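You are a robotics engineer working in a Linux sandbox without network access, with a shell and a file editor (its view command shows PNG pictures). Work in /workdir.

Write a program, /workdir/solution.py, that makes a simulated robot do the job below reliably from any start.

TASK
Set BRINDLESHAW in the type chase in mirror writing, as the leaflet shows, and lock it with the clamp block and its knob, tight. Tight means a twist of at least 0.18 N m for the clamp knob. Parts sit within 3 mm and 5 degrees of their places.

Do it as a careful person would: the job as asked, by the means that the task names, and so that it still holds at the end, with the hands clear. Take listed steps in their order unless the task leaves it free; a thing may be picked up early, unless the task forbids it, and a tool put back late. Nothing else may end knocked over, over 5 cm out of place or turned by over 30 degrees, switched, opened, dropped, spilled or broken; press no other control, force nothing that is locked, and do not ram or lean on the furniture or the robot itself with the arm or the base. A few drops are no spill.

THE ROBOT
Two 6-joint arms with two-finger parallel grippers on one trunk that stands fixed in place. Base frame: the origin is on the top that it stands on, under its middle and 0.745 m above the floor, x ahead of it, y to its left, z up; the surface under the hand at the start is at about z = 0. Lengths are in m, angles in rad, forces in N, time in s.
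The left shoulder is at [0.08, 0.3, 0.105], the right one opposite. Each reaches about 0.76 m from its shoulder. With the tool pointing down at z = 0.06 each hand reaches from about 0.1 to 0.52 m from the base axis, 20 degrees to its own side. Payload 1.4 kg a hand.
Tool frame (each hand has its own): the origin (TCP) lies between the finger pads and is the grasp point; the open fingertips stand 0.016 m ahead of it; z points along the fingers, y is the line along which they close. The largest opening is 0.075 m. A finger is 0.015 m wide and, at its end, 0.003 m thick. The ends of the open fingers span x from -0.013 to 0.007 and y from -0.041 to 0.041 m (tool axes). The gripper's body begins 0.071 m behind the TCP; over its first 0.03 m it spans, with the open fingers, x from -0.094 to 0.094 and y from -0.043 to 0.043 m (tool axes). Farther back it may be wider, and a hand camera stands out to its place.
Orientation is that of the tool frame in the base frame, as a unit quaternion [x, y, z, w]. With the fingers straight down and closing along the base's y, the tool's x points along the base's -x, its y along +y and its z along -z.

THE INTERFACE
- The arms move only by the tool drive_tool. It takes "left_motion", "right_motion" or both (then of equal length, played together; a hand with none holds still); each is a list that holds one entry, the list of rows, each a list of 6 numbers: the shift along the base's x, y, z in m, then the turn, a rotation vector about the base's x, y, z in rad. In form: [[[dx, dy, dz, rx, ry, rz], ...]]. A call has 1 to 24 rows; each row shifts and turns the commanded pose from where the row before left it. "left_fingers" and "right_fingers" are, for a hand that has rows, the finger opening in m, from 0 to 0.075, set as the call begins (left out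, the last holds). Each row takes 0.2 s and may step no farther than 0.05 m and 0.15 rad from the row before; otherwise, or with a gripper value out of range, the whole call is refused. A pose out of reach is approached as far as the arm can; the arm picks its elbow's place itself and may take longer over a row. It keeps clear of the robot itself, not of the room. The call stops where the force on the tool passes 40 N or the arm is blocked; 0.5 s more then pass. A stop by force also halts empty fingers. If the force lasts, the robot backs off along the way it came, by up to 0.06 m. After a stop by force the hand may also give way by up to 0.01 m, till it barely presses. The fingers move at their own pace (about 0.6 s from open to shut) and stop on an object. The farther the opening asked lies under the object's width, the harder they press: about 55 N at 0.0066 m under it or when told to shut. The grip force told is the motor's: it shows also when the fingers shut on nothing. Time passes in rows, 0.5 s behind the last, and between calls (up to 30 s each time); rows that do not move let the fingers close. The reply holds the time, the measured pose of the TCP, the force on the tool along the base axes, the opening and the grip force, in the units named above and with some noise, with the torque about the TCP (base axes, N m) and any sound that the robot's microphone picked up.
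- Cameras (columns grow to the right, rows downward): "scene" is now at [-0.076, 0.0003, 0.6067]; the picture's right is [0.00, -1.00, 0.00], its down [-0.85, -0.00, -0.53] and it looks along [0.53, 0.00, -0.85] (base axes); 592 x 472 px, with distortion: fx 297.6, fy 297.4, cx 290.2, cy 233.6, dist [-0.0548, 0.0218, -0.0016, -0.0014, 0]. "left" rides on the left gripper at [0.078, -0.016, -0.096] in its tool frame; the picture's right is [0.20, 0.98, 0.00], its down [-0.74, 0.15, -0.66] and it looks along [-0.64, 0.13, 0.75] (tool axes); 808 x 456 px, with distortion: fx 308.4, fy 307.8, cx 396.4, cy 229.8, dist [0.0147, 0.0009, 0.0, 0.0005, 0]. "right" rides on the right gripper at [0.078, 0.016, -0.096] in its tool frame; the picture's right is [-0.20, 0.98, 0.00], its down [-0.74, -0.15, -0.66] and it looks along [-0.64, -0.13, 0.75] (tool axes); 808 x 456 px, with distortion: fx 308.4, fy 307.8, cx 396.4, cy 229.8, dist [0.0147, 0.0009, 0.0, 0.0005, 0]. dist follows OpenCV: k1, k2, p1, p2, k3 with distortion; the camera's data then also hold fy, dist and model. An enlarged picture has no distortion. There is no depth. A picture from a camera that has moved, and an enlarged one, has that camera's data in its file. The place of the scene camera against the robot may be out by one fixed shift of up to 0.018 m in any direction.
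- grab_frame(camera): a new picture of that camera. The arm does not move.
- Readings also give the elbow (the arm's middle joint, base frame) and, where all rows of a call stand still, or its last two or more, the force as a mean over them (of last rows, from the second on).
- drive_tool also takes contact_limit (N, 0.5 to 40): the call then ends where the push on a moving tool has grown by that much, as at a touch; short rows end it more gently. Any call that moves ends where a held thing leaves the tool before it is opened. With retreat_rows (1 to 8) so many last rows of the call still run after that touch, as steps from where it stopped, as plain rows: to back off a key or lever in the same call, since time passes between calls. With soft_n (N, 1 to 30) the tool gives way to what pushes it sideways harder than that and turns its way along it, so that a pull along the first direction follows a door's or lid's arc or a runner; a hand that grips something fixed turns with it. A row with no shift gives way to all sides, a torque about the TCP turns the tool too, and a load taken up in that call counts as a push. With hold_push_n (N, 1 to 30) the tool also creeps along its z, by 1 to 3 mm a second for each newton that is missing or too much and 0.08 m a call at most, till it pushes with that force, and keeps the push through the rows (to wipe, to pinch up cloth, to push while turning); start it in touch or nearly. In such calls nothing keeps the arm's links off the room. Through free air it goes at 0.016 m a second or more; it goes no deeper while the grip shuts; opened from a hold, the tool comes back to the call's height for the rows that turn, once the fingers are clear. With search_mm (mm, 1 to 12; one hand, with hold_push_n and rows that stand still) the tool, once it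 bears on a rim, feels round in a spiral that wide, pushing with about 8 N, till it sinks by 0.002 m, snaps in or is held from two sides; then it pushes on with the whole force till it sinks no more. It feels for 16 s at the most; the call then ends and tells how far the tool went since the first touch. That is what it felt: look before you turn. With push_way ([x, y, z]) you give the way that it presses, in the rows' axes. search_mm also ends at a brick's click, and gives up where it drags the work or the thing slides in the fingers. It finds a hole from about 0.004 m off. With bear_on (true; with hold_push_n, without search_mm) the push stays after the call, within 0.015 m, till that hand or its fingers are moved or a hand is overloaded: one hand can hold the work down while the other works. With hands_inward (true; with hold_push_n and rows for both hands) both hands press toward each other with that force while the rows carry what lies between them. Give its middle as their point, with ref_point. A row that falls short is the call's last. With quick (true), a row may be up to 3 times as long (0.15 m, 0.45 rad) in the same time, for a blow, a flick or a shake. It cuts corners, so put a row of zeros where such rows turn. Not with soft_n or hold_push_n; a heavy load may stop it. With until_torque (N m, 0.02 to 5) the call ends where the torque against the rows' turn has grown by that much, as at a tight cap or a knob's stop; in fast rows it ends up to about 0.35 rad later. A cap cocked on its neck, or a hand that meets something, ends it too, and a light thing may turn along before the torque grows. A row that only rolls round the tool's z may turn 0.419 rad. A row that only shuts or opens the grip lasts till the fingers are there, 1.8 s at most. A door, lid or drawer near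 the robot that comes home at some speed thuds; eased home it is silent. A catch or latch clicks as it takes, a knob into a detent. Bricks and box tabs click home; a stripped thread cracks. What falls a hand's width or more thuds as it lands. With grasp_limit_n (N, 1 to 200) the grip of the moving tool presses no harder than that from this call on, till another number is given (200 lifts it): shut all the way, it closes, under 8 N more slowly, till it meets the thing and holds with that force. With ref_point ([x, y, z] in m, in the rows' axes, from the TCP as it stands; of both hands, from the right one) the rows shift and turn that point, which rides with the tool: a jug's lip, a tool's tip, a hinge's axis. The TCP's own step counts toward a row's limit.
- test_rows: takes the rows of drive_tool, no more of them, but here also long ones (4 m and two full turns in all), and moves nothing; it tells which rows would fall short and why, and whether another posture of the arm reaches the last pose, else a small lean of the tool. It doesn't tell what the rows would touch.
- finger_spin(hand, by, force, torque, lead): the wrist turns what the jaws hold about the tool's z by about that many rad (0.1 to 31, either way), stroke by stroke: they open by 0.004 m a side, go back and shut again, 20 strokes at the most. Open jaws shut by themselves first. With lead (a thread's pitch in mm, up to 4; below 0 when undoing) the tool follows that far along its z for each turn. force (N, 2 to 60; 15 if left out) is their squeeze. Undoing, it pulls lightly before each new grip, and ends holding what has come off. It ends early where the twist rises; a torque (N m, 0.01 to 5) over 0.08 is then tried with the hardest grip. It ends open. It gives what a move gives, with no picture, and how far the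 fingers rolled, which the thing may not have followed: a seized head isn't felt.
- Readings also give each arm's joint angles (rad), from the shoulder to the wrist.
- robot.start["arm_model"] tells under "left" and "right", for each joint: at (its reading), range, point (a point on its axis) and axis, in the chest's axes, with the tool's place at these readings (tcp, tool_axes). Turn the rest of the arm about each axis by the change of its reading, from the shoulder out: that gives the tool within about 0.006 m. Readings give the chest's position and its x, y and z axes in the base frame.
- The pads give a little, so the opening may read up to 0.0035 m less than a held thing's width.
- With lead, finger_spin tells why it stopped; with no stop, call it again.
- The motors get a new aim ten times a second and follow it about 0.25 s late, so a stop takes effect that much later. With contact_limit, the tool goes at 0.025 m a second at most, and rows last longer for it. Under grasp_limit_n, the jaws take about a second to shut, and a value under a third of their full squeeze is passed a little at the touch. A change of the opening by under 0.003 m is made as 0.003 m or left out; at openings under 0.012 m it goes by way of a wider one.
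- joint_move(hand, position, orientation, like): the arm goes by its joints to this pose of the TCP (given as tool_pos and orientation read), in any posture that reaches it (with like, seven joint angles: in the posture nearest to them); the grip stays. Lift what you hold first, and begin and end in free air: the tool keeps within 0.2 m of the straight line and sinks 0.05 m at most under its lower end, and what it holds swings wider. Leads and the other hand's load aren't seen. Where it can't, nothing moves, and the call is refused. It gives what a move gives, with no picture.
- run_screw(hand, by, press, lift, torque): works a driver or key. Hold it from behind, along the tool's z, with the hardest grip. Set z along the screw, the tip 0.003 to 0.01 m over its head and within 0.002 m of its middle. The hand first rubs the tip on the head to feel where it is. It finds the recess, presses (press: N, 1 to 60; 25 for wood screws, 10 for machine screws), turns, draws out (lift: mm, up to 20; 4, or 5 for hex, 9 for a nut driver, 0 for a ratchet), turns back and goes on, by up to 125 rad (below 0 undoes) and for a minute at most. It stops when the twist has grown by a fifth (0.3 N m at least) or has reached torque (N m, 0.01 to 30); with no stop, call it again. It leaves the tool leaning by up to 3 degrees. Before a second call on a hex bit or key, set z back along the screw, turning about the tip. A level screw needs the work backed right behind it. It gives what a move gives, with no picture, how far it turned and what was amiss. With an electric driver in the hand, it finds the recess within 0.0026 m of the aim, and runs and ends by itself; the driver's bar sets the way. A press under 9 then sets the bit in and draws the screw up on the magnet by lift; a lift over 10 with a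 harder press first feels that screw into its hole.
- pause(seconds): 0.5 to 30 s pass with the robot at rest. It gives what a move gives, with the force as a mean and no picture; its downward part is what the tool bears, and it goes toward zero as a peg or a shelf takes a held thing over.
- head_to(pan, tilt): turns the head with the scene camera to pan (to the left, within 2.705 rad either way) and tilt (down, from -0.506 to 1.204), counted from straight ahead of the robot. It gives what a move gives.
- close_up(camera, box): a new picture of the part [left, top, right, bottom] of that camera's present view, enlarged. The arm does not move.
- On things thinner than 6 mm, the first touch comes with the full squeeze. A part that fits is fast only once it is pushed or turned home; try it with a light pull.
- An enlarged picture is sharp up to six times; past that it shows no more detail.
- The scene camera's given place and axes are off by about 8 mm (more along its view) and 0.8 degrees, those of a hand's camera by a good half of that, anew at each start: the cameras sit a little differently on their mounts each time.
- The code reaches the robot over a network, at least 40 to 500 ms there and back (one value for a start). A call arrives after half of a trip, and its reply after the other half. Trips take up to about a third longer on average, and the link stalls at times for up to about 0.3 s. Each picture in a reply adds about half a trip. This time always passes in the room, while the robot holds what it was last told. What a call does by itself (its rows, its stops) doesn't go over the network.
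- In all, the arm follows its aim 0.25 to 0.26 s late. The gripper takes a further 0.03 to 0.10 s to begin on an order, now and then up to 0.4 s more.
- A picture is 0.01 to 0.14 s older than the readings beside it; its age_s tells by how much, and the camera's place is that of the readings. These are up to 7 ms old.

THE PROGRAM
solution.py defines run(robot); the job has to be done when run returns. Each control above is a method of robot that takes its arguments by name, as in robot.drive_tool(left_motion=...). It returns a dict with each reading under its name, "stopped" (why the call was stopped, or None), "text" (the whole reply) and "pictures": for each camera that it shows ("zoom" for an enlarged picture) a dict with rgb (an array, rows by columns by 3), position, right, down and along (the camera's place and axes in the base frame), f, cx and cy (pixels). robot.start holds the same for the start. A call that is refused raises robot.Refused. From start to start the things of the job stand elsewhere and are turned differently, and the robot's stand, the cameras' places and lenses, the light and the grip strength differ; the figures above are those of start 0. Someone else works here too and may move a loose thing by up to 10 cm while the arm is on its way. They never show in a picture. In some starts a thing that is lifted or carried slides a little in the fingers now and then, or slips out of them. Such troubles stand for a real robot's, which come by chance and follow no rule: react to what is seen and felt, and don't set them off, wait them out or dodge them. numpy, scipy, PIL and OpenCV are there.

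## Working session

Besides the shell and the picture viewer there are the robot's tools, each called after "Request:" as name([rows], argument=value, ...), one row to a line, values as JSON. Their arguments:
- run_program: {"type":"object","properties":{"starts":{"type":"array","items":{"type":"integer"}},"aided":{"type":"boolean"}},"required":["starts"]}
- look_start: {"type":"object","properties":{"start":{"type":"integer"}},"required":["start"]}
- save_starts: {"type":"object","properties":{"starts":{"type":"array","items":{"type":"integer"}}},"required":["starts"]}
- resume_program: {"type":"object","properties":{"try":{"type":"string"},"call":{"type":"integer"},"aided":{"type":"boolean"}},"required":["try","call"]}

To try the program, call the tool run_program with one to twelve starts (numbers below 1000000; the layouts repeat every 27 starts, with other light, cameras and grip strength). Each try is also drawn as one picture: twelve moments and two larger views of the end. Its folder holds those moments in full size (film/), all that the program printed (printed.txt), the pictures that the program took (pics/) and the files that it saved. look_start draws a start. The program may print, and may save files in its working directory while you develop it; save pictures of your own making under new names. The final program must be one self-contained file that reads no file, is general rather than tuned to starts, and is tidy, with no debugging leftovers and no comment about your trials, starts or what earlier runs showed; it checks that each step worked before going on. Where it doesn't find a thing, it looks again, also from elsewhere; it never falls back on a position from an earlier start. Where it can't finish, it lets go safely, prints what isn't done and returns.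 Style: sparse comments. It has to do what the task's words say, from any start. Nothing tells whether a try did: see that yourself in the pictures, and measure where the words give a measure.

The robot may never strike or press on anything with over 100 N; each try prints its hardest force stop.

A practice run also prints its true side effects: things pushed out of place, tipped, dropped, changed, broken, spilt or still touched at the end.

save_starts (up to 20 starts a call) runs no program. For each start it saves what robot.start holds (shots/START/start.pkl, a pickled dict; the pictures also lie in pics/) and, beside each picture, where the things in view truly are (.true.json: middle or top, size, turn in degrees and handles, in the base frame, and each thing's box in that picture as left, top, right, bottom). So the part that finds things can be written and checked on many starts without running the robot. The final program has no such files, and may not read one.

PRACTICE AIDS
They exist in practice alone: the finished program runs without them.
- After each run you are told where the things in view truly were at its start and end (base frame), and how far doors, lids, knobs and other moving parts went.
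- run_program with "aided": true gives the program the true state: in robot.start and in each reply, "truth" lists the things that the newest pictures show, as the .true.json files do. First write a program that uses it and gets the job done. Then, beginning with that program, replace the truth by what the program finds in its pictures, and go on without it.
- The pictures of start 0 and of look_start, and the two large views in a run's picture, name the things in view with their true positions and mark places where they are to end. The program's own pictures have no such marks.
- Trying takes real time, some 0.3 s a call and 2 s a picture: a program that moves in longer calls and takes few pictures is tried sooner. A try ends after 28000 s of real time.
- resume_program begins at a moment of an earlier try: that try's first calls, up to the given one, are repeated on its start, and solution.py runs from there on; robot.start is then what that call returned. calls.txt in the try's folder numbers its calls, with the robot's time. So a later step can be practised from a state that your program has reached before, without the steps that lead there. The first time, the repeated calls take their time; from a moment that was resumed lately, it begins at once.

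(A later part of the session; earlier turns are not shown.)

```bash
cd /workdir; cat src/plan.py
```

```text
GRIP_LOW = 11.9 * MM
CARRY = 0.054
FINGER_SIDE = np.vstack([np.linspace(a, b, 25) for a, b in (((7, 0, -8), (7, 0, 16)), ((7, 0, 16), (-5.3, 0, 16)),
                                                             ((-5.3, 0, 16), (-25, 0, -8)))]) * MM
# Turn about the part's z, lean about the closing line, and how little that way of holding is liked.
SETTING_GRIPS = ((0, 0, 0), (0, -0.18, 0.1), (0, 0.2, 0.3), (0, -0.35, 0.3),
                 (math.pi, -0.35, 0.6), (math.pi, -0.2, 1.2))
KNOB_LEANS = (0, -0.3, 0.3)
# The hand leans this far to take a fallen part, and as far the other way to put it down; its weight does the rest.
RIGHTING = 0.63
MOVING_GRIPS = tuple((turn, lean, cost) for turn in np.arange(4) * math.pi / 2
                     for lean, cost in ((0, 0.3), (-0.35, 0.65), (0.3, 0.6), (-0.58, 1.5)))


def finger_reach(t, top):
    """The fingers' lowest point in a part's frame, and from where to where along x they reach below top."""
    p = apply(t, FINGER_SIDE)
    low = p[p[:, 2] < max(top, p[:, 2].min() + MM)]
    return p[:, 2].min(), low[:, 0].min(), low[:, 0].max()


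@lru_cache(None)
def grasp(name, turn, lean, setting, depth=0.0):
    """The tool in a part's frame. For setting, the fingers keep clear of the part's neighbour in the row."""
    t = pose(r=rot((0, 0, turn * setting)) @ rot((math.pi, 0, 0)) @ rot((0, lean, 0)))
    t[2, 3] = (GRIP_LOW if setting else size_of(name)[2] - depth) - finger_reach(t, 0)[0]
    _, back, front = finger_reach(t, min(size_of(name)[2], SHOULDER))
    if name != "knob" or lean:
        t[0, 3] = -(back + front) / 2
    if setting:
        t[0, 3] = min(t[0, 3], size_of(name)[0] / 2 - front - 1.3 * MM)
    return t if setting else pose(r=(0, 0, turn)) @ t


def knob_grasp(turn, lean):
    return grasp("knob", turn, lean, False, KNOB_H - KNOB_NECK)


def righting_grasp(name, turn):
    t = pose(r=rot((0, 0, turn)) @ rot((math.pi, 0, 0)) @ rot((0, -RIGHTING * math.cos(turn), 0)))
    t[2, 3] = max(size_of(name)[2] / 2 - 6 * MM, 2.5 * MM) - finger_reach(t, 0)[0]
    t[0, 3] = -apply(t, (0, 0, TIP))[0] - 2 * MM
    return t


def righted(name, g):
    """The name of a part held by the grip g once it is put down, and its frame in the one that it comes to rest in."""
    if not fallen(name) or g[0, 2] > -0.45:
        return name, np.eye(4)
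    (x, _, z), lie = size_of(name), int(name[-1])
    tipped = pose((z / 2, 0, 0), (0, max(math.asin(g[0, 2]) - RIGHTING, -math.pi / 2), 0)) @ pose((x / 2, 0, 0))
    return (part_of(name) + "1", tipped) if lie == 4 else (part_of(name), pose(r=(0, 0, -lie * math.pi / 2)) @ tipped)


def grips(name, setting):
    if name == "knob":
        return [(knob_grasp(turn, lean), abs(lean)) for turn in np.arange(12) * math.pi / 6 for lean in KNOB_LEANS]
    if setting:
        return [(grasp(name, turn, lean, True), cost) for turn, lean, cost in SETTING_GRIPS]
    depths = [(20 * MM if name == "knob1" else 13 * MM, 0)]
    if fallen(name) and part_of(name) in WIDTH:
        # A fallen letter is taken by its top, above the rim of a tray.
        depths = [(5.5 * MM, 0), (4 * MM, 0.4)]
    found = [(g, cost + more) for turn, lean, cost in MOVING_GRIPS for depth, more in depths
             if width_in(name, g := grasp(name, turn, lean, False, depth)) < 0.04]
    ends = (-0.019, 0.019) if size_of(name)[0] > 0.05 else ()
    return found + [(pose((x, 0, 0)) @ g, cost + 0.5) for g, cost in found for x in ends]


def width_in(name, g):
    return 2 * KNOB_R if name == "knob" else np.abs(g[:2, 1]) @ size_of(name)[:2]


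def cheapest(ways):
    return sorted(ways, key=lambda way: way[0])


def carried(t):
    return lift(max(CARRY - t[2, 3], 0.035)) @ t


def perch(hand, heading, radius=0.2, z=0.155):
    a = SIDE[hand] * heading
    return pose((0.06 + radius * math.cos(a), 0.3 * SIDE[hand] + radius * math.sin(a), z),
                rot((0, 0, a)) @ rot((0, math.pi, 0)))


class Planner(Sight):
    """Chooses grips, places and ways that the arms can take without touching anything."""

    def fixtures(self):
        return MAST + (card_solids(self.world["card"]) if "card" in self.world else [])

    def clearance(self, arm, q, opening, solids):
        own = arm.solids(q, opening)
        return min(distance(points_of(own[1:]), solids), distance(points_of(own[6:]), own[:3]) + 0.004)

    def rest(self, arm):
        """Joints at which an arm is out of the other's way."""
        choices = [arm.joints(perch(arm.name, heading)) for heading in (0.9, 1.3, 0.5, 0.1)]
        return next((q for q in choices if self.clearance(arm, q, 0.04, self.fixtures()) > 0.03), choices[-1])

    def strain(self, arm, t):
        """How near a tool pose takes an arm to its limits: 0 with room to spare, None beyond them."""
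        q = arm.joints(t)
        room = min((q - Q_LOW).min(), (Q_HIGH - q).min(), (q[2] - 0.45) / 2)
        return None if room < 0.06 else max(0.25 - room, 0) * 4 + max(0.8 - q[2], 0) * 5

    def brushes(self, arm, t, tool, opening):
        """Whether a hand that leans far over to the part at t would touch the top, a tray or another thing."""
        things = [s for name, there in self.all_things().items() if apart(t, there) > 0.008
                  for s in solids_of(name, there)]
        points = np.vstack([points_of(things), *[(*xy, 0.012) for xy in self.clutter]])
        return (tool[2, 2] > -math.cos(RIGHTING + 0.06)
                or distance(points, arm.solids(arm.joints(tool), opening)[5:]) < 0.007)

    def effort(self, arm, t, g, solids, opening):
        """The cost of holding a part at t by the grip g and of lifting it from there, or None if it cannot be done."""
        tools = [t @ g, carried(t) @ g]
        strains = [self.strain(arm, tool) for tool in tools]
        if None in strains or tools[0][2, 2] > -math.cos(0.5) and self.brushes(arm, t, tools[0], opening):
            return None
        room = min(self.clearance(arm, arm.joints(tool), opening, solids) for tool in tools)
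        return None if room < 0.008 else max(strains) + 25 * max(0.045 - room, 0)

    def surroundings(self, arm):
        return self.fixtures() + arm.other.solids(self.rest(arm.other), 0.04)

    def can_reach(self, arm, t, room):
        return (self.strain(arm, t) is not None
                and self.clearance(arm, arm.joints(t), 0.075, self.surroundings(arm)) > room)

    def neighbours(self, name):
        return [s for other, t in self.all_things().items() if other != name for s in solids_of(other, t)]

    def crowding(self, arm, name, g):
        """A cost for open fingers that would come down askew, or on or near other things."""
        tool, width = self.world[name] @ g, width_in(name, g)
        tips = [apply(tool, FINGER_SIDE + (0, s * (width / 2 + y), 0)) for s in (1, -1) for y in (0.003, 0.01, 0.017)]
        roots = points_of(arm.solids(arm.joints(tool), width + 0.016)[-3:-1])
        room = min(distance(np.vstack([*tips, roots]), self.neighbours(name)), np.min(tips, (0, 1))[2])
        return 1000 * max(0.0015 - room, 0) + 4 * abs(tool[2, 1])

    def ways_to_hold(self, name, t, setting):
        """(cost, arm, grip) for all that can take a part at t, the cheapest first."""
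        found = []
        for arm in self.arms:
            solids = self.surroundings(arm)
            for g, cost in grips(name, setting):
                effort = self.effort(arm, t, g, solids, width_in(name, g) + 0.016)
                if effort is not None:
                    found.append((cost + effort, arm, g))
        return cheapest(found)

    def arc(self, arm, at, g):
        """(cost, first, last): the headings between which an arm can best turn the knob at a place, clockwise."""
        solids, step, best = self.surroundings(arm), math.pi / 18, None
        efforts = [self.effort(arm, pose(at, (0, 0, -k * step)), g, solids, 0.045) for k in range(36)]
        for k in range(36):
            span = list(takewhile(lambda effort: effort is not None, (efforts[(k + j) % 36] for j in range(14))))
            for n in range(4, len(span) + 1):
                way = max(span[:n]) + 2.5 / (n - 1), -k * step, -(k + n - 1) * step
                best = min(best or way, way)
        return best

    def spots(self, name, near):
        """Free places on the top, the nearest to a point first."""
        feet = [(0.06, 0.3), (0.06, -0.3)]
        hull = cv2.convexHull(np.float32([t[:2, 3] for t in self.world.things().values()] + self.clutter + feet))
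        solids = self.neighbours(name) + MAST + [(pose((*xy, 0)), (-0.06, -0.11, 0), (0.06, 0.11, 0.1)) for xy in feet]
        grid = np.stack(np.meshgrid(np.arange(-0.1, 0.5, 0.02), np.arange(-0.6, 0.61, 0.02)), -1).reshape(-1, 2)
        room = 0.03 + size_of(name)[0] / 2
        for xy in grid[np.argsort(np.linalg.norm(grid - near, axis=1))]:
            if (cv2.pointPolygonTest(hull, tuple(map(float, xy)), True) > 0.01
                    and distance(np.array([(*xy, 0.01)]), solids) > room
                    and all(np.linalg.norm(xy - at) > room for at in self.clutter)):
                yield xy

    def relay(self, name, arm, g, onward, near):
        """(cost, pose) of a place where an arm can put a part down for one of the onward ways to take it up."""
        solids = {a: self.surroundings(a) for a in self.arms}
        opening, best = width_in(name, g) + 0.016, None
        for count, xy in enumerate(self.spots(name, near)):
            for yaw in np.arange(12) * math.pi / 6:
                t = pose((*xy, 0), (0, 0, yaw))
                if self.strain(arm, t @ g) is None:
                    continue
                for cost, taker, h in onward:
                    if self.strain(taker, t @ h) is None or best and cost > best[0]:
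                        continue
                    efforts = [self.effort(a, t, grip, solids[a], opening) for a, grip in ((arm, g), (taker, h))]
                    if None not in efforts:
                        total = cost + sum(efforts) + np.linalg.norm(xy - near)
                        best = min(best or (total, t), (total, t), key=lambda b: b[0])
            if best and (best[0] < onward[0][0] + 0.35 or count > 30):
                break
        return best

    def path(self, arm, a, b):
        """Joint steps from a to b on which the tool does not sag."""
        ends = [forward(arm.name, q + arm.error) for q in (a, b)]
        steps = []
        for s in np.linspace(0, 1, int(np.abs(b - a).max() / 0.07) + 2)[1:]:
            q = a + s * (b - a)
            t = forward(arm.name, q + arm.error)
            level = inverse(arm.name, lift(max(ends[0][2, 3] + s * (ends[1] - ends[0])[2, 3] - t[2, 3], 0)) @ t)
            if np.abs(level - arm.error - q).max() < 0.5:
                q = np.clip(level - arm.error, np.minimum(Q_LOW + 0.02, q), np.maximum(Q_HIGH - 0.02, q))
            steps.append(q)
        return steps

    def route(self, arm, goal, opening):
        """Joint steps to the goal: straight if that is free, otherwise by two trees that grow from both ends."""
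        solids = self.fixtures() + arm.other.solids()
        need = min(0.025, *(self.clearance(arm, q, opening, solids) - 0.002 for q in (arm.q, goal)))

        def free_steps(a, b):
            return list(takewhile(lambda q: self.clearance(arm, q, opening, solids) > need, self.path(arm, a, b)))

        def joined(a, b):
            return len(free_steps(a, b)) == len(self.path(arm, a, b))
        rng, ways = np.random.default_rng(0), [[[arm.q]], [[goal]]]
        stops = [arm.q, goal] if joined(arm.q, goal) else None
        for k in range(300):
            if stops:
                break
            q = inverse(arm.name, perch(arm.name, 0, rng.uniform(0.12, 0.33), rng.uniform(0.075, 0.16)))
            q[0] = rng.uniform(min(arm.q[0], goal[0]) - 0.6, max(arm.q[0], goal[0]) + 0.6)
            q[5] = rng.uniform(-1.9, 1.9)
            if (q < Q_LOW + 0.06).any() or (q > Q_HIGH - 0.06).any():
                continue
            ends = []
            for tree in ways[::1 - 2 * (k % 2)]:
                way = min(tree, key=lambda way: np.linalg.norm((way[-1] - q) * (1, 1, 1, 1, 1, 0.4)))
                steps = free_steps(way[-1], q)
                if not steps:
                    break
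                tree.append(way + steps[-1:])
                ends.append(tree[-1])
                if len(ends) == 2 and np.abs(steps[-1] - q).max() < 1e-3:
                    first, second = ends[::1 - 2 * (k % 2)]
                    stops = first + second[-2::-1]
                q = steps[-1]
        if not stops:
            raise Trouble(f"no free way for the {arm.name} arm")
        steps, k = [], 0
        while k < len(stops) - 1:
            j = next(j for j in range(len(stops) - 1, k, -1) if j == k + 1 or joined(stops[k], stops[j]))
            steps, k = steps + self.path(arm, stops[k], stops[j]), j
        note("route", arm.name, len(stops) - 2, len(steps), round(need, 3))
        return steps
```

```bash
cd /workdir; cat src/sight.py
```

```text
HALF_TURN = pose(r=(0, 0, math.pi))
TRAY_FLOOR = 4 * MM
SYMMETRIC = "IHSN"
SPOTTERS = {"chase": (spot_chase, 0.13), "block": (spot_block, 0.06), "knob": (spot_knob, 0.045)}
EVERYTHING = {*WIDTH, *SPOTTERS, "card"}
SPOT_ERROR = {"chase": (0.012, 0.005, 0.05), "card": (0.015, 0.015, 0.04), "block": (0.005, 0.004, 0.1),
              "knob": (0.004, 0.004, 0.08)}
# Height, middle, half length and half width of the stud, the channel, the walls and the base.
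CHASE_LEVELS = ((STUD_TOP - 3 * MM, STUD_X, 5 * MM, 5 * MM), (FLOOR, 0, CHANNEL_END, 9 * MM),
                (WALL_TOP, 0, CHASE_END, WALL_OUT + 3 * MM), (FLOOR, 0, CHASE_END, CHASE_SIDE))
# Places that are lighter on a part than on the same part turned by half a turn.
LIGHT_MARKS = {"block": np.column_stack([ring(-HOLE_X, 1.5 * MM, 6), np.full(6, BLOCK[2])]),
               "chase": np.vstack([np.linspace((STUD_X, 0, 0.026), (STUD_X, 0, 0.038), 12),
                                   np.linspace((-0.03, -0.029, FLOOR), (0.03, -0.029, FLOOR), 12)])}


def apart(a, b):
    return np.linalg.norm(a[:2, 3] - b[:2, 3])


def raised(t):
    """Whether a thing stands higher than a tray's floor, that is, in the chase."""
    return t[2, 3] > FLOOR / 2


def opposed(a, b):
    """Whether a would be nearer to b after half a turn about its own z."""
    return np.trace((inv(a) @ b)[:2, :2]) < 0


class Sight:
    """Finds and follows the things in the pictures of all three cameras."""

    def __init__(self, robot):
        self.robot, self.world = robot, World()
        self.head = Head(robot, self.world)
        self.arms = [Arm(robot, self.world, hand) for hand in SIDE]
        self.arms[0].other, self.arms[1].other = self.arms[::-1]
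        self.row, self.last_seen, self.clutter, self.dropped = {}, {}, [], set()

    def missing(self, names):
        known = [*self.world.things(), *self.row, *(arm.holds for arm in self.arms if arm.holds)]
        return set(names) - {part_of(name) for name in known}

    def remember(self, name, t):
        self.last_seen[part_of(name)] = t @ lying(name) if fallen(name) else t

    def known_as(self, part):
        return next((name for name in self.world.things() if part_of(name) == part), None)

    def parts_in_row(self):
        return {name: self.world["chase"] @ t for name, t in self.row.items()} if "chase" in self.world else {}

    def all_things(self):
        return {**self.world.things(), **self.parts_in_row()}

    def look(self, camera, at=None, size=0.0, card=True):
        view = camera.view(at, size)
        solids = MAST + [s for arm in self.arms for s in arm.solids()[:5 if arm is camera else None]]
        view.hide(grown(solids, 0.012) + (card_solids(self.world["card"]) if card and "card" in self.world else []))
        return view

    def hide_held(self, view):
        for arm in self.arms:
            if arm.holds:
                view.hide(grown(solids_of(arm.holds, arm.tool @ arm.in_hand), 1.5 * MM))

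    def covers(self, name):
        """The solids that may cover a thing."""
        w, solids = self.world, []
        if "chase" in w and name != "card":
            solids += [s for part, t in self.parts_in_row().items() for s in solids_of(part, t)]
            if name == "chase":
                solids += [s for part, t in w.things().items() if part != name and raised(t)
                           for s in solids_of(part, t)]
            else:
                solids += solids_of("chase", w["chase"])[1:]
                if not fallen(name):
                    solids.append((w["chase"], (-CHASE_END, -WALL_IN, 0), (CHASE_END, WALL_IN, WALL_TOP)))
        return grown(solids, 0.5 * MM)

    def fit(self, views, name, t, cov, pivot=(0, 0, 0), sides_only=False):
        anchor = self.world["chase"] if name == "chase" and name in self.world else t
        covers = [(inv(anchor) @ frame, low, high) for frame, low, high in self.covers(name)]
        held = name in (arm.holds for arm in self.arms)
        for view in views * (not held):
            self.hide_held(view)

        def model(eye):
            e = letter_edges(name, eye, raised(t) and not held) if name in WIDTH else edges_of(name, eye)
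            if sides_only:
                e = e[np.abs(e[:, 3]) > 0.999]
            return e[~shadowed(e[:, :3] + (eye - e[:, :3]) * 0.004, eye, covers)]
        fit = track(views, model, t, cov, pivot, 60)
        show(name, views, model, fit.pose)
        return fit

    def grounded(self, view, name, t):
        """The pose of a thing that shows at t, moved along the line of sight onto what it stands on."""
        if name in ("chase", "card"):
            return pose((*t[:2, 3], 0), (0, 0, yaw_of(t)))
        size = size_of(name)
        top = view.project(apply(t, (0, 0, size[2])))

        def on(z):
            return pose((*view.on_level(top, z + size[2])[0, :2], z), (0, 0, yaw_of(t)))
        if "chase" in self.world:
            for z, x, along, across in CHASE_LEVELS[name != "knob":]:
                p = apply(inv(self.world["chase"]), on(z)[:3, 3])
                if abs(p[0] - x) < along and abs(p[1]) < across:
                    return on(z)
        return on(TRAY_FLOOR * (self.wood_around(view, t, max(size) / 2 + 0.01) > 0.5))

    def take_in(self, view, name, fit):
        w, camera = self.world, view.camera
        if name == "card":
            fit = fit._replace(info=np.linalg.solve(np.eye(6) + 100 * fit.info @ w.NOISE, fit.info), pull=np.zeros(6))
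        if name == "knob" and name in w:
            w.value[name] = w[name] @ pose(r=(0, 0, yaw_of(inv(w[name]) @ fit.pose)))
            w.loosen(name, [0, 0, 0, 0, 0, 0.1])
        if name not in w or w.surprise(camera, name, fit) > 40:
            note("NEW" if name not in w else f"MOVED {w.surprise(camera, name, fit):.0f}", name)
            if name in w and camera in self.arms:
                w.loosen((camera.name, "offset"), 0.2 * Arm.OFFSET[1])
            w.forget(self.known_as(part_of(name)))
            w.put(name, self.grounded(view, name, fit.pose), standing(0.05, 0.3))
            if (fallen(name) or fit.pose[2, 2] < 0.99) and w.surprise(camera, name, fit) > 40:
                note("ASKEW", name, round(w.surprise(camera, name, fit)), rotvec(fit.pose) * 57.3, fit.pose[:3, 3] * 1e3)
                w.put(name, fit.pose, np.repeat((0.05, 0.3), 3))
        w.observe(camera, name, fit)
        self.remember(name, w[name])
        check(camera, name, w)

    def follow(self, name, views, slack=0.0):
        """Refines a thing's pose, if the views show it about where it is believed to be, give or take slack along x."""
        w, camera = self.world, views[0].camera
        cov = 2 * w.seen_from(camera, w[name], name)[1] + np.diag([slack ** 2, 0, 0, 0, 0, 0])
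        fit = self.fit(views, name, w[name], cov)
        note("follow", name, round(fit.support, 2), round(fit.ends, 2), fit.count, difference(w[name], fit.pose, np.zeros(3)) * U)
        if name == "chase" and fit.ends < 0.42:
            fit = self.fit(views, name, w[name], cov, sides_only=True)
            note("SIDES ONLY", round(fit.support, 2))
        if fit.support < 0.52 or fit.count < 24:
            return False
        self.take_in(views[0], name, fit)
        return True

    def verify(self, name, t, views):
        """The fit of a thing that was spotted at t, or None if its edges are not there."""
        camera, t = views[0].camera, self.grounded(views[0], name, t)
        cov = self.world.seen_from(camera, t)[1]
        along, across, turn = SPOT_ERROR.get(name, (0.001, 0.001, 0.06))
        ray = apply(inv(t), camera.eye[:3, 3])
        ray = np.r_[ray / ray[2], 0, 0, 0]
        cov = np.diag([along ** 2, across ** 2, 1e-7, cov[3, 3], cov[4, 4], turn ** 2]) + cov[2, 2] * np.outer(ray, ray)
        if name == "chase" and self.row and opposed(t, self.last_seen[name]):
            t, cov = t @ HALF_TURN, cov * np.outer(*[(-1, -1, 1, -1, -1, 1)] * 2)
        fit = self.fit(views, name, t, cov)
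        if name in LIGHT_MARKS and fit.support > 0.4 and not (name == "chase" and self.row):
            contrast = self.mark_contrast(views, name, fit.pose)
            note("contrast", round(float(contrast), 2))
            if abs(contrast) < 0.2:
                return None
            if contrast < 0:
                fit = self.fit(views, name, fit.pose @ HALF_TURN, np.diag(np.diag(cov)) / 4)
        note("verify", camera.name, name, round(fit.support, 2), round(fit.ends, 2), fit.count, difference(t, fit.pose, np.zeros(3)) * U)
        return fit if fit.support > (0.55 if name in WIDTH else 0.6) and fit.ends > 0.42 and fit.count >= 24 else None

    def confirm(self, name, t, views):
        fit = self.verify(name, t, views)
        if fit:
            self.take_in(views[0], name, fit)
        return bool(fit)

    @staticmethod
    def mark_contrast(views, name, t):
        """Above zero if a part lies the way round that t has it."""
        points = np.array([apply(t, LIGHT_MARKS[name]), apply(t @ HALF_TURN, LIGHT_MARKS[name])])
        for view in views:
            rgb, seen = view.colours(points)
            if seen.all(0).sum() >= 6:
                light = np.log(rgb[:, seen.all(0), 0] + 20)
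                return (light[0] - light[1]).mean()
        return 0.0

    @staticmethod
    def wood_around(view, t, radius):
        rgb, seen = view.colours(apply(t, np.column_stack([ring(0, radius, 36), np.zeros(36)]))[None])
        return ((rgb[..., 0] > 1.45 * rgb[..., 2]) & seen).sum() / max(seen.sum(), 1)

    def read_letters(self, view, middle, half, wanted):
        """Takes in the wanted letters that stand around a point and tells which these are."""
        w, eye, fits = self.world, view.eye, {}
        found = read_type(view, TRAY_FLOOR, middle, half)
        turns = [np.exp(1j * yaw_of(t)) for score, ((letter, t), *_) in found
                 if score > 0.6 and letter not in SYMMETRIC + "C"]
        for score, readings in found:
            at = self.grounded(view, *readings[0])
            if not wanted & dict(readings).keys() or any(apart(at, t) < 0.007 for t in self.parts_in_row().values()):
                continue
            tries = []
            for letter, t in readings:
                if letter in SYMMETRIC:
                    if letter not in self.last_seen and not turns:
                        break
                    if opposed(t, self.last_seen.get(letter, pose(r=(0, 0, np.angle(sum(turns)))))):
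                        t = t @ HALF_TURN
                fit = self.verify(letter, t, [view])
                if fit:
                    tries.append((fit.support, letter, fit))
            if not tries:
                continue
            _, letter, fit = max(tries)
            doubted = (letter in w and apart(w[letter], at) > 0.05
                       or any(apart(at, t) < 0.015 for other, t in w.things().items() if other != letter))
            if letter in wanted and letter not in self.row and not (doubted and score < 0.7):
                fits.setdefault(letter, fit)
        for letter, fit in fits.items():
            self.take_in(view, letter, fit._replace(pose=view.eye @ inv(eye) @ fit.pose))
        return set(fits)

    def best_lie(self, view, starts, shift, tilt, turn):
        """(score, name, fit) for the best of some guesses (name, pose of the body's middle) at how a part lies."""
        found = []
        for name, middle in starts:
            ray = apply(inv(middle), view.eye[:3, 3])
            ray = np.r_[3 * shift * ray / np.linalg.norm(ray), 0, 0, 0]
            cov = np.diag([shift, shift, shift, tilt, tilt, turn]) ** 2 + np.outer(ray, ray)
            fit = self.fit([view], name, middle @ pose(-body_middle(name)), cov, body_middle(name))
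            # The lie that is believed so far is given up only for a clearly better one.
            kept = name in self.world and (inv(self.world[name]) @ fit.pose)[0, 0] > 0.9
            found.append((fit.count * (fit.support - 0.5) + 3 * kept - 5 * (fit.pose[2, 2] < 0.99), name, fit))
        return max(found, key=lambda f: f[0])

    def box_lie(self, view, part, at):
        """The name and the pose in which a letter or the block best fits a view."""
        found = []
        for tilts, spread in (([(0, 0)], 0.025), (ring(0, 0.45, 5), 0.15)):
            for lies in ("02", "4135"):
                rough = [(part + lies[0], pose(at, (*tilt, 0)) @ pose(r=(0, 0, k * math.pi / 6)))
                         for k in range(12) for tilt in tilts]
                _, name, fit = self.best_lie(view, rough, 3 * MM, spread, 0.18)
                fine = [(part + lie, fit.pose @ pose(body_middle(name), (0, 0, k * math.pi / 2)))
                        for lie in lies for k in range(4)]
                found.append(self.best_lie(view, fine, 0.8 * MM, 0.015, 0.03))
            _, name, fit = max(found, key=lambda f: f[0])
            if fit.support > 0.75:
                break
        t = fit.pose @ lying(name)
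        if part in SYMMETRIC and opposed(t, self.last_seen[part]):
            t = t @ HALF_TURN
        name = max((part + lie for lie in "012345"), key=lambda name: (t @ inv(lying(name)))[2, 2])
        return name, t @ inv(lying(name))

    def knob_lie(self, view, at):
        """The knob may stand either way up, lie on its rim, or be propped on rim and neck."""
        starts = [("knob1", pose(at, (0, 0, k * math.pi / 6)) @ pose(r=(0, -tilt, 0)))
                  for k in range(12) for tilt in (0, KNOB_PROP)]
        kept = pose(at, (0, 0, yaw_of(self.world["knob4"]) if "knob4" in self.world else 0))
        _, name, fit = self.best_lie(view, [*starts, ("knob4", kept), ("knob5", kept)], 3 * MM, 0.03, 0.18)
        return name, fit.pose

    def find_fallen(self, camera, part, at):
        """Looks for a part that may lie any way up around a point, and tells the name it then goes by."""
        view = self.look(camera, at, 0.035 + size_of(part)[0] / 2)
        if part in WIDTH and part in self.read_letters(view, at, 0.02, set(WIDTH)):
            return part
        name, t = self.knob_lie(view, at) if part == "knob" else self.box_lie(view, part, at)
        name = name.rstrip("5")
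        fit = self.fit([view], name, t, np.diag([0.5 * MM] * 3 + [0.01, 0.01, 0.08 if name == "knob" else 0.01]) ** 2)
        note("FALLEN", camera.name, name, round(fit.support, 2), fit.count, t[:3, 3] * 1e3, rotvec(t) * 57.3)
        taken = any(apart(t, there) < 0.011 for other, there in self.all_things().items()
                    if other in WIDTH and other != part)
        if taken or fit.support < (0.6 if name == "knob4" else 0.66) or fit.count < 40:
            return None
        self.take_in(view, name, fit)
        return name

    def scan(self, camera, wanted):
        """Looks for things all over a camera's view and tells which of them it saw."""
        view, seen = self.look(camera, card="card" not in wanted), set()
        if "card" in wanted:
            if camera is self.head and any(self.confirm("card", t, [view]) for _, t in spot_card(view)):
                seen.add("card")
            if "card" in self.world:
                view.hide(card_solids(self.world["card"]))
        for name, (spot, size) in SPOTTERS.items():
            if name in wanted - self.dropped and any(self.confirm(name, t, [self.look(camera, t[:3, 3], size), view])
                                                     for _, t in spot(view)[:2]):
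                seen.add(name)
        if wanted & set(WIDTH):
            for middle, half in spot_warm(view)[:5]:
                seen |= self.read_letters(self.look(camera, middle, half + 0.015), middle, half, wanted - seen)
        view.hide(grown([s for name, t in self.all_things().items() if name in WIDTH
                         for s in solids_of(name, t)], 3 * MM))
        for part in self.missing(wanted - {"chase", "card"}) & self.last_seen.keys():
            spot = SPOTTERS[part][0] if part in SPOTTERS else spot_brass
            if any(self.find_fallen(camera, part, apply(t, (0, 0, 0.015))) for _, t in spot(view)):
                seen.add(part)
        if "chase" in self.world and any(raised(t) for name, t in self.world.things().items() if part_of(name) in seen):
            self.follow("chase", [view])
        return seen

    def sight_held(self, arm, view, scales=(1, 3, 6)):
        """Refines where the held part sits in the hand; False if it is not seen there."""
        name, t, across, best = arm.holds, arm.tool @ arm.in_hand, abs(arm.in_hand[1, 1]) < 0.5, 0.45
        view = copy(view)
        view.hidden = finger_mask(view, arm.tool, arm.opening)
        for scale in takewhile(lambda _: best < 0.65, scales):
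            spread = np.array([0.8 * MM * scale, 0.5 * MM, 0.8 * MM * scale, 0.01, 0.03 * scale, 0.01])
            if name == "knob":
                spread[[1, 3, 5]] = spread[0], spread[4], 0.1
            elif across:
                spread = spread[[1, 0, 2, 4, 3, 5]]
            fit = self.fit([view], name, t, np.diag(spread) ** 2, (0, 0, 0.017))
            note("held", name, scale, round(fit.support, 2), fit.count, difference(t, fit.pose, np.zeros(3)) * U)
            if fit.support > best + 0.01 * (scale - 1) and fit.count >= 20:
                best, arm.in_hand = fit.support, inv(arm.tool) @ fit.pose
        return best > 0.45
```

```bash
cd /workdir; cat src/world.py src/kin.py
```

```text
class Trouble(Exception):
    pass


class NotFound(Trouble):
    pass


class Stopped(Trouble):
    pass


def standing(shift, turn):
    return np.array([shift, shift, 0.3 * MM, 0.004, 0.004, turn])


def lift(z):
    return pose((0, 0, z))


def yaw_of(t):
    return math.atan2(t[1, 0], t[0, 0])


class World:
    """One Gaussian belief over the errors of the arms and the head and the poses of the things."""
    NOISE = np.diag([0.25 * MM] * 3 + [0.003] * 3) ** 2

    def __init__(self):
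        self.value, self.slot, self.cov = {}, {}, np.zeros((0, 0))

    def __getitem__(self, name):
        return self.value[name]

    def __contains__(self, name):
        return name in self.value

    def things(self):
        return {name: t for name, t in self.value.items() if isinstance(name, str)}

    def put(self, name, value, spread):
        if name not in self.slot:
            self.slot[name] = slice(len(self.cov), len(self.cov) + 6)
            self.cov = np.pad(self.cov, (0, 6))
        s = self.slot[name]
        self.cov[s], self.cov[:, s] = 0, 0
        self.cov[s, s] = np.diag(spread) ** 2
        self.value[name] = value

    def loosen(self, name, spread, keep=1.0):
        s = self.slot[name]
        self.cov[s] *= keep
        self.cov[:, s] *= keep
        self.cov[s, s] += np.diag(spread) ** 2

    def forget(self, name):
        self.value.pop(name, None)

    def seen_from(self, camera, t, name=None):
        """How the pose in which a camera sees a thing at t depends on the belief, and its covariance."""
        h = np.zeros((6, len(self.cov)))
        if name:
            h[:, self.slot[name]] = np.eye(6)
        for key, (speeds, spins) in camera.errors(t[:3, 3]).items():
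            h[:, self.slot[key]] = -np.hstack([speeds @ t[:3, :3], spins @ t[:3, :3]]).T
        return h, h @ self.cov @ h.T + self.NOISE

    def tie(self, name, arm):
        """Lets a thing that an arm has put down share that arm's errors."""
        s, h = self.slot[name], -np.diag([1, 1, 0, 0, 0, 1]) @ self.seen_from(arm, self[name])[0]
        h[:, s] = np.eye(6)
        self.cov[s] = h @ self.cov
        self.cov[:, s] = self.cov @ h.T

    def surprise(self, camera, name, fit):
        _, s = self.seen_from(camera, self[name], name)
        d = difference(self[name], fit.pose, np.zeros(3))
        return d @ np.linalg.solve(np.eye(6) + fit.info @ s, fit.info @ d)

    def observe(self, camera, name, fit):
        h, s = self.seen_from(camera, self[name], name)
        after = np.linalg.inv(np.linalg.inv(s) + fit.info)
        gain = self.cov @ h.T @ np.linalg.inv(s)
        step = gain @ after @ (fit.info @ difference(self[name], fit.pose, np.zeros(3)) + fit.pull)
        self.cov -= gain @ (s - after) @ gain.T
        for key, value in self.value.items():
            part = step[self.slot[key]]
            self.value[key] = value + part if value.ndim == 1 else shifted(value, part, np.zeros(3))
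            if value.ndim == 1:
                self.loosen(key, 0.1 * np.abs(part))


class Camera:
    def __init__(self, robot, world, name):
        self.robot, self.world, self.name = robot, world, name
        self.whole = View(robot.start["pictures"][name], self)

    def picture(self, at=None, size=0.0):
        """The whole picture, or a close-up that reaches at least size around a point of the room."""
        if at is None:
            return self.robot.grab_frame(camera=self.name)["pictures"][self.name]
        v = self.whole
        depth = max(apply(inv(self.eye), at)[2], 0.05)
        half = np.clip(size * v.f[0] / depth, v.h / 12, v.h / 2 - 1) * np.array([v.w / v.h, 1])
        middle = np.clip(v.project(at), half, (v.w, v.h) - half)
        box = [int(side) for side in np.r_[middle - half, middle + half]]
        return self.robot.close_up(camera=self.name, box=box)["pictures"]["zoom"]


class Head(Camera):
    def __init__(self, robot, world):
        super().__init__(robot, world, "scene")
        self.told = None
        world.put(("head", "shift"), np.zeros(6), [0.008] * 3 + [0.002] * 3)
        world.put(("head", "mount"), np.zeros(6), [0.006, 0.006, 0.012, 0.014, 0.014, 0.014])

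    @property
    def eye(self):
        shift, mount = self.world["head", "shift"], self.world["head", "mount"]
        return pose(shift[:3], shift[3:]) @ self.told @ pose(mount[:3], mount[3:])

    def errors(self, point):
        def free(t):
            axes = t[:3, :3].T
            return np.vstack([axes, np.cross(axes, point - t[:3, 3])]), np.vstack([0 * axes, axes])
        return {("head", "shift"): free(np.eye(4)), ("head", "mount"): free(self.eye)}

    def turn(self, pan):
        self.robot.head_to(pan=pan, tilt=1.05)
        self.robot.pause(seconds=0.5)
        self.world.loosen(("head", "mount"), [0.001] * 3 + [0.003] * 3)

    def view(self, at=None, size=0.0):
        pic = self.picture(at, size)
        u, _, v = np.linalg.svd(np.column_stack([pic["right"], pic["down"], pic["along"]]))
        self.told = pose(pic["position"], u @ v)
        return View(pic, self)


class Arm(Camera):
    """Moves one arm through joint space, allowing for the offsets and the friction of its joints."""
    OFFSET = np.radians([[-0.5, 0.5, 0.5, 2.0, 1.0, 0.0], [1.2, 1.0, 1.2, 2.0, 2.0, 3.0]])
    PLAY = np.array([0.003, 0.002, 0.0025, 0.004, 0.004, 0.004])
    BAND = np.array([0.0046, 0.0092, 0.009, 0.007, 0.0068, 0.0077])

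    def __init__(self, robot, world, hand):
        super().__init__(robot, world, hand)
        world.put((hand, "offset"), *self.OFFSET.copy())
        world.put((hand, "play"), np.zeros(6), self.PLAY)
        self.q = np.delete(robot.start[hand + "_joint angles"], 2)
        self.read(robot.start)
        self.anchor(self.q, False)
        self.band, self.sag = self.BAND.copy(), np.zeros(6)
        self.lens, self.calibrated = nominal_lens(hand), False
        self.holds, self.in_hand, self.other = None, None, None

    def read(self, reply):
        h = self.name
        q = inverse(h, pose(reply[h + "_tool_pos"], Rotation.from_quat(reply[h + "_orientation"]).as_matrix()))
        told = np.delete(reply[h + "_joint angles"], 2)
        if np.abs(q - told).max() > 0.02:
            q = told
        moved = np.linalg.norm(q - self.q)
        keep = 0.92 * math.exp(-moved)
        self.world.value[h, "play"] *= keep
        self.world.loosen((h, "play"), self.PLAY * math.sqrt(1 - keep ** 2), keep)
        self.world.loosen((h, "offset"), self.PLAY * 0.2 * math.sqrt(moved))
        self.q, self.opening, self.squeeze = q, reply[h + "_gripper_width"], reply[h + "_grip_force"]
        self.twist = reply[h + "_ft_torque"][2]

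    @property
    def error(self):
        return self.world[self.name, "offset"] + self.world[self.name, "play"]

    @property
    def tool(self):
        return forward(self.name, self.q + self.error)

    @property
    def eye(self):
        return self.tool @ self.lens

    def errors(self, point):
        s, frames = SIDE[self.name], chain(self.name, self.q + self.error)[:6]
        local = ((0, 0, -s), (0, 1, 0), (0, 1, 0), (0, 1, 0), (-s, 0, 0), (0, 0, -s))
        axes = np.array([f[:3, :3] @ axis for f, axis in zip(frames, local)])
        moves = np.cross(axes, point - np.array([f[:3, 3] for f in frames])), axes
        return {(self.name, "offset"): moves, (self.name, "play"): moves}

    def solids(self, q=None, opening=None):
        q = self.q if q is None else q
        return arm_solids(self.name, q + self.error, round(self.opening if opening is None else opening, 3))

    def joints(self, t):
        return inverse(self.name, t) - self.error

    def anchor(self, aim, known):
        self.aim, self.commanded, self.aim_known = aim.copy(), forward(self.name, aim), known

    def row_to(self, q):
        t, before = forward(self.name, q), self.commanded
        return np.r_[t[:3, 3] - before[:3, 3], rotvec(t[:3, :3] @ before[:3, :3].T)]

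    def rows(self, aims):
        """The rows to a series of joint aims. Rows count to four decimals, so each makes up for what the last lost."""
        for aim in np.clip(aims, Q_LOW + 0.015, Q_HIGH - 0.015):
            n = int(max(np.linalg.norm(self.row_to(aim).reshape(2, 3), axis=1) / (0.035, 0.13))) + 1
            for self.aim in np.linspace(self.aim, aim, n + 1)[1:]:
                row = self.row_to(self.aim).round(4)
                self.commanded = pose(self.commanded[:3, 3] + row[:3], rot(row[3:]) @ self.commanded[:3, :3])
                yield row.tolist()

    def drive(self, aims, fingers=None, **options):
        """Plays joint aims, and tells why it stopped, if it did."""
        if fingers is not None:
            options[self.name + "_fingers"] = float(fingers)
        rows = self.rows(aims)
        while motion := list(islice(rows, 24)):
            try:
                reply = self.robot.drive_tool(**{self.name + "_motion": [motion]}, **options)
                self.read(reply)
                stop = reply["stopped"] or next((key for key in reply if "out of reach" in key), None)
            except self.robot.Refused as refusal:
                stop = f"refused: {refusal}"
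            if not stop and np.abs(self.aim - self.q).max() > 0.12:
                stop = "the arm did not follow"
            if stop:
                note("STOPPED", stop, (self.aim - self.q) * 1e3)
                for arm in (self, self.other):
                    arm.anchor(arm.q, False)
                return stop
        return None

    def reset_aim(self):
        """Rows are relative; in free air this ties them to a known pose again."""
        if not self.aim_known:
            aim = np.clip(self.q, Q_LOW + 0.03, Q_HIGH - 0.03)
            t = forward(self.name, aim)
            with suppress(self.robot.Refused):
                self.read(self.robot.joint_move(
                    hand=self.name, position=t[:3, 3].tolist(), like=np.insert(aim, 2, 0).tolist(),
                    orientation=Rotation.from_matrix(t[:3, :3]).as_quat().tolist()))
                self.anchor(aim, True)
            note("reset aim", self.aim_known, (self.q - aim) * 1e3)

    def move(self, aims, **options):
        stop = self.drive(aims, **options)
        if stop:
            raise Stopped(stop)

    def lead(self, way):
        return self.sag + np.sign(way) * self.band

    def straight(self, t, pace=0.005):
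        """Joint aims for a straight way from where the tool is to t, each leading its joint by the friction."""
        here = self.tool
        turn = rotvec(t[:3, :3] @ here[:3, :3].T)
        n = int(max(np.linalg.norm(t[:3, 3] - here[:3, 3]) / pace, np.linalg.norm(turn) / (8 * pace))) + 1
        qs = [self.joints(pose(here[:3, 3] + s * (t[:3, 3] - here[:3, 3]), rot(s * turn) @ here[:3, :3]))
              for s in np.arange(1, n + 1) / n]
        way = (qs[-1] - self.q) * (np.abs(qs[-1] - self.q) > 0.003)
        return [q + self.lead(way) for q in qs + qs[-1:]]

    def along(self, poses):
        """Joint aims through a series of tool poses."""
        qs = np.array([self.joints(t) for t in poses])
        ways = np.gradient(qs, axis=0)
        aims = qs + self.sag + self.band * np.tanh(ways / 0.002)
        return [*aims, aims[-1]]

    def line(self, t, pace=0.005, **options):
        self.move(self.straight(t, pace), **options)

    def settle(self, t, tolerance=0.6 * MM, tries=4):
        """Brings the tool down to rest at t, each joint always arriving from the same side."""
        goal = self.joints(t)
        way = goal - self.joints(lift(0.012) @ t)
        way[[0, 4, 5]] = 0.02, 0.03, 0.03
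        way = np.sign(way) * np.maximum(np.abs(way), 0.02)
        for _ in range(tries):
            goal = self.joints(t)
            back = goal - way + self.lead(-way)
            self.move([back, back] + [goal - s * way + self.lead(way) for s in (0.75, 0.5, 0.25, 0, 0)])
            late = np.clip(goal - self.q, -0.008, 0.008)
            self.sag = np.clip(self.sag + 0.3 * late, -0.02, 0.02)
            self.band = np.clip(self.band + 0.1 * np.sign(way) * late, 0.5 * self.BAND, 1.6 * self.BAND)
            miss = (self.tool - t)[:3, 3]
            note("settle", miss * 1e3, late * 1e3)
            if np.linalg.norm(miss[:2]) < tolerance:
                break

    def dip(self, depth):
        """Lowers the tool onto something. Far out, only the shoulder moves; other joints would drag it aside."""
        reach = np.linalg.norm(self.tool[:2, 3] - chain(self.name, self.q)[1][:2, 3])
        aims = np.tile(self.aim, (4, 1))
        aims[:, 1] = self.q[1] + self.lead(1)[1] + np.array([1, 2, 3, 3]) / 3 * depth / reach
        self.drive(aims if reach > 0.3 else self.straight(lift(-depth) @ self.tool, 0.003))

    def relax(self):
        self.drive([self.q + self.sag] * 2)

    def grip(self, opening, rows=4, **options):
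        return self.drive([self.aim] * rows, fingers=opening, **options)

    def view(self, at=None, size=0.0):
        view = View(self.picture(at, size), self)
        view.hidden = finger_mask(view, self.tool, self.opening)
        return view

    def calibrate(self):
        """Finds where the camera sits on the hand from the fingertips in its picture."""
        view = View(self.picture(apply(self.tool, (0, 0, 0.008)), 0.033), self)
        cov = np.diag([0.005] * 3 + [0.012] * 3) ** 2
        fit = track([view], lambda eye: finger_edges(self.opening), self.tool, cov, self.lens[:3, 3], 70)
        note("lens", fit.support, difference(self.tool, fit.pose, np.zeros(3)) * U)
        if fit.support > 0.7:
            self.lens, self.calibrated = inv(fit.pose) @ self.eye, True
import math
from collections import Counter, namedtuple
from contextlib import suppress
from copy import copy
from functools import lru_cache
from itertools import islice, permutations, takewhile

import cv2
import numpy as np
from numpy.lib.stride_tricks import sliding_window_view
from scipy.ndimage import gaussian_filter1d, maximum_filter1d
from scipy.spatial.transform import Rotation

MM = 0.001
SIDE = {"left": 1.0, "right": -1.0}
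SHOULDER_R, SHOULDER_Z = 0.02, 0.105
UPPER, FORE, FORE_BEND, WRIST = 0.264, 0.25224, 0.2402, 0.0739
TCP_X, TCP_Z = 0.0441, 0.1663
Q_LOW = np.array([-2.583, -1.535, 0.26, -1.535, 0.035, -2.059])
Q_HIGH = np.array([3.019, 2.059, 3.054, 1.535, 3.106, 2.059])


def rot(v):
    return cv2.Rodrigues(np.asarray(v, float))[0]


def rotvec(m):
    return Rotation.from_matrix(m[:3, :3]).as_rotvec()


def pose(p=(0, 0, 0), r=(0, 0, 0)):
    t = np.eye(4)
    t[:3, :3] = r if np.ndim(r) == 2 else rot(r)
    t[:3, 3] = p
    return t


def inv(t):
    return pose(-t[:3, :3].T @ t[:3, 3], t[:3, :3].T)


def apply(t, p):
    return np.asarray(p, float) @ t[:3, :3].T + t[:3, 3]


def chain(hand, q):
    s = SIDE[hand]
    base = pose((0.06, 0.3 * s, SHOULDER_Z), (0, 0, -s * q[0]))
    upper = base @ pose((SHOULDER_R, 0, 0), (0, q[1], 0))
    fore = upper @ pose((0, 0, UPPER), (0, q[2], 0))
    wrist = fore @ pose((-FORE * math.sin(FORE_BEND), 0, FORE * math.cos(FORE_BEND)), (0, q[3], 0))
    swing = wrist @ pose((0, 0, WRIST), (-s * (q[4] - math.pi / 2), 0, 0))
    roll = swing @ pose(r=(0, 0, -s * q[5]))
    return base, upper, fore, wrist, swing, roll, roll @ pose((TCP_X, 0, TCP_Z))


def forward(hand, q):
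    return chain(hand, q)[-1]


def inverse(hand, t):
    """The joints for a tool pose; the arm is stretched out if the pose is beyond its reach."""
    s = SIDE[hand]
    w = apply(t, (-TCP_X, 0, -TCP_Z)) - (0.06, 0.3 * s, SHOULDER_Z)
    heading = math.atan2(w[1], w[0])
    m = rot((0, 0, -heading)) @ t[:3, :3]
    pitch = math.atan2(m[0, 2], m[2, 2]) % (2 * math.pi)
    swing = -math.asin(np.clip(m[1, 2], -1, 1))
    roll = math.atan2(m[1, 0], m[1, 1])
    r = math.hypot(w[0], w[1]) - SHOULDER_R - WRIST * math.sin(pitch)
    z = w[2] - WRIST * math.cos(pitch)
    c = np.clip((r * r + z * z - UPPER ** 2 - FORE ** 2) / (2 * UPPER * FORE), -1, 1)
    bend = math.acos(c)
    lift = math.atan2(r, z) - math.atan2(FORE * math.sin(bend), UPPER + FORE * c)
    elbow = bend + FORE_BEND
    return np.array([-s * heading, lift, elbow, pitch - lift - elbow, math.pi / 2 - s * swing, -s * roll])
```

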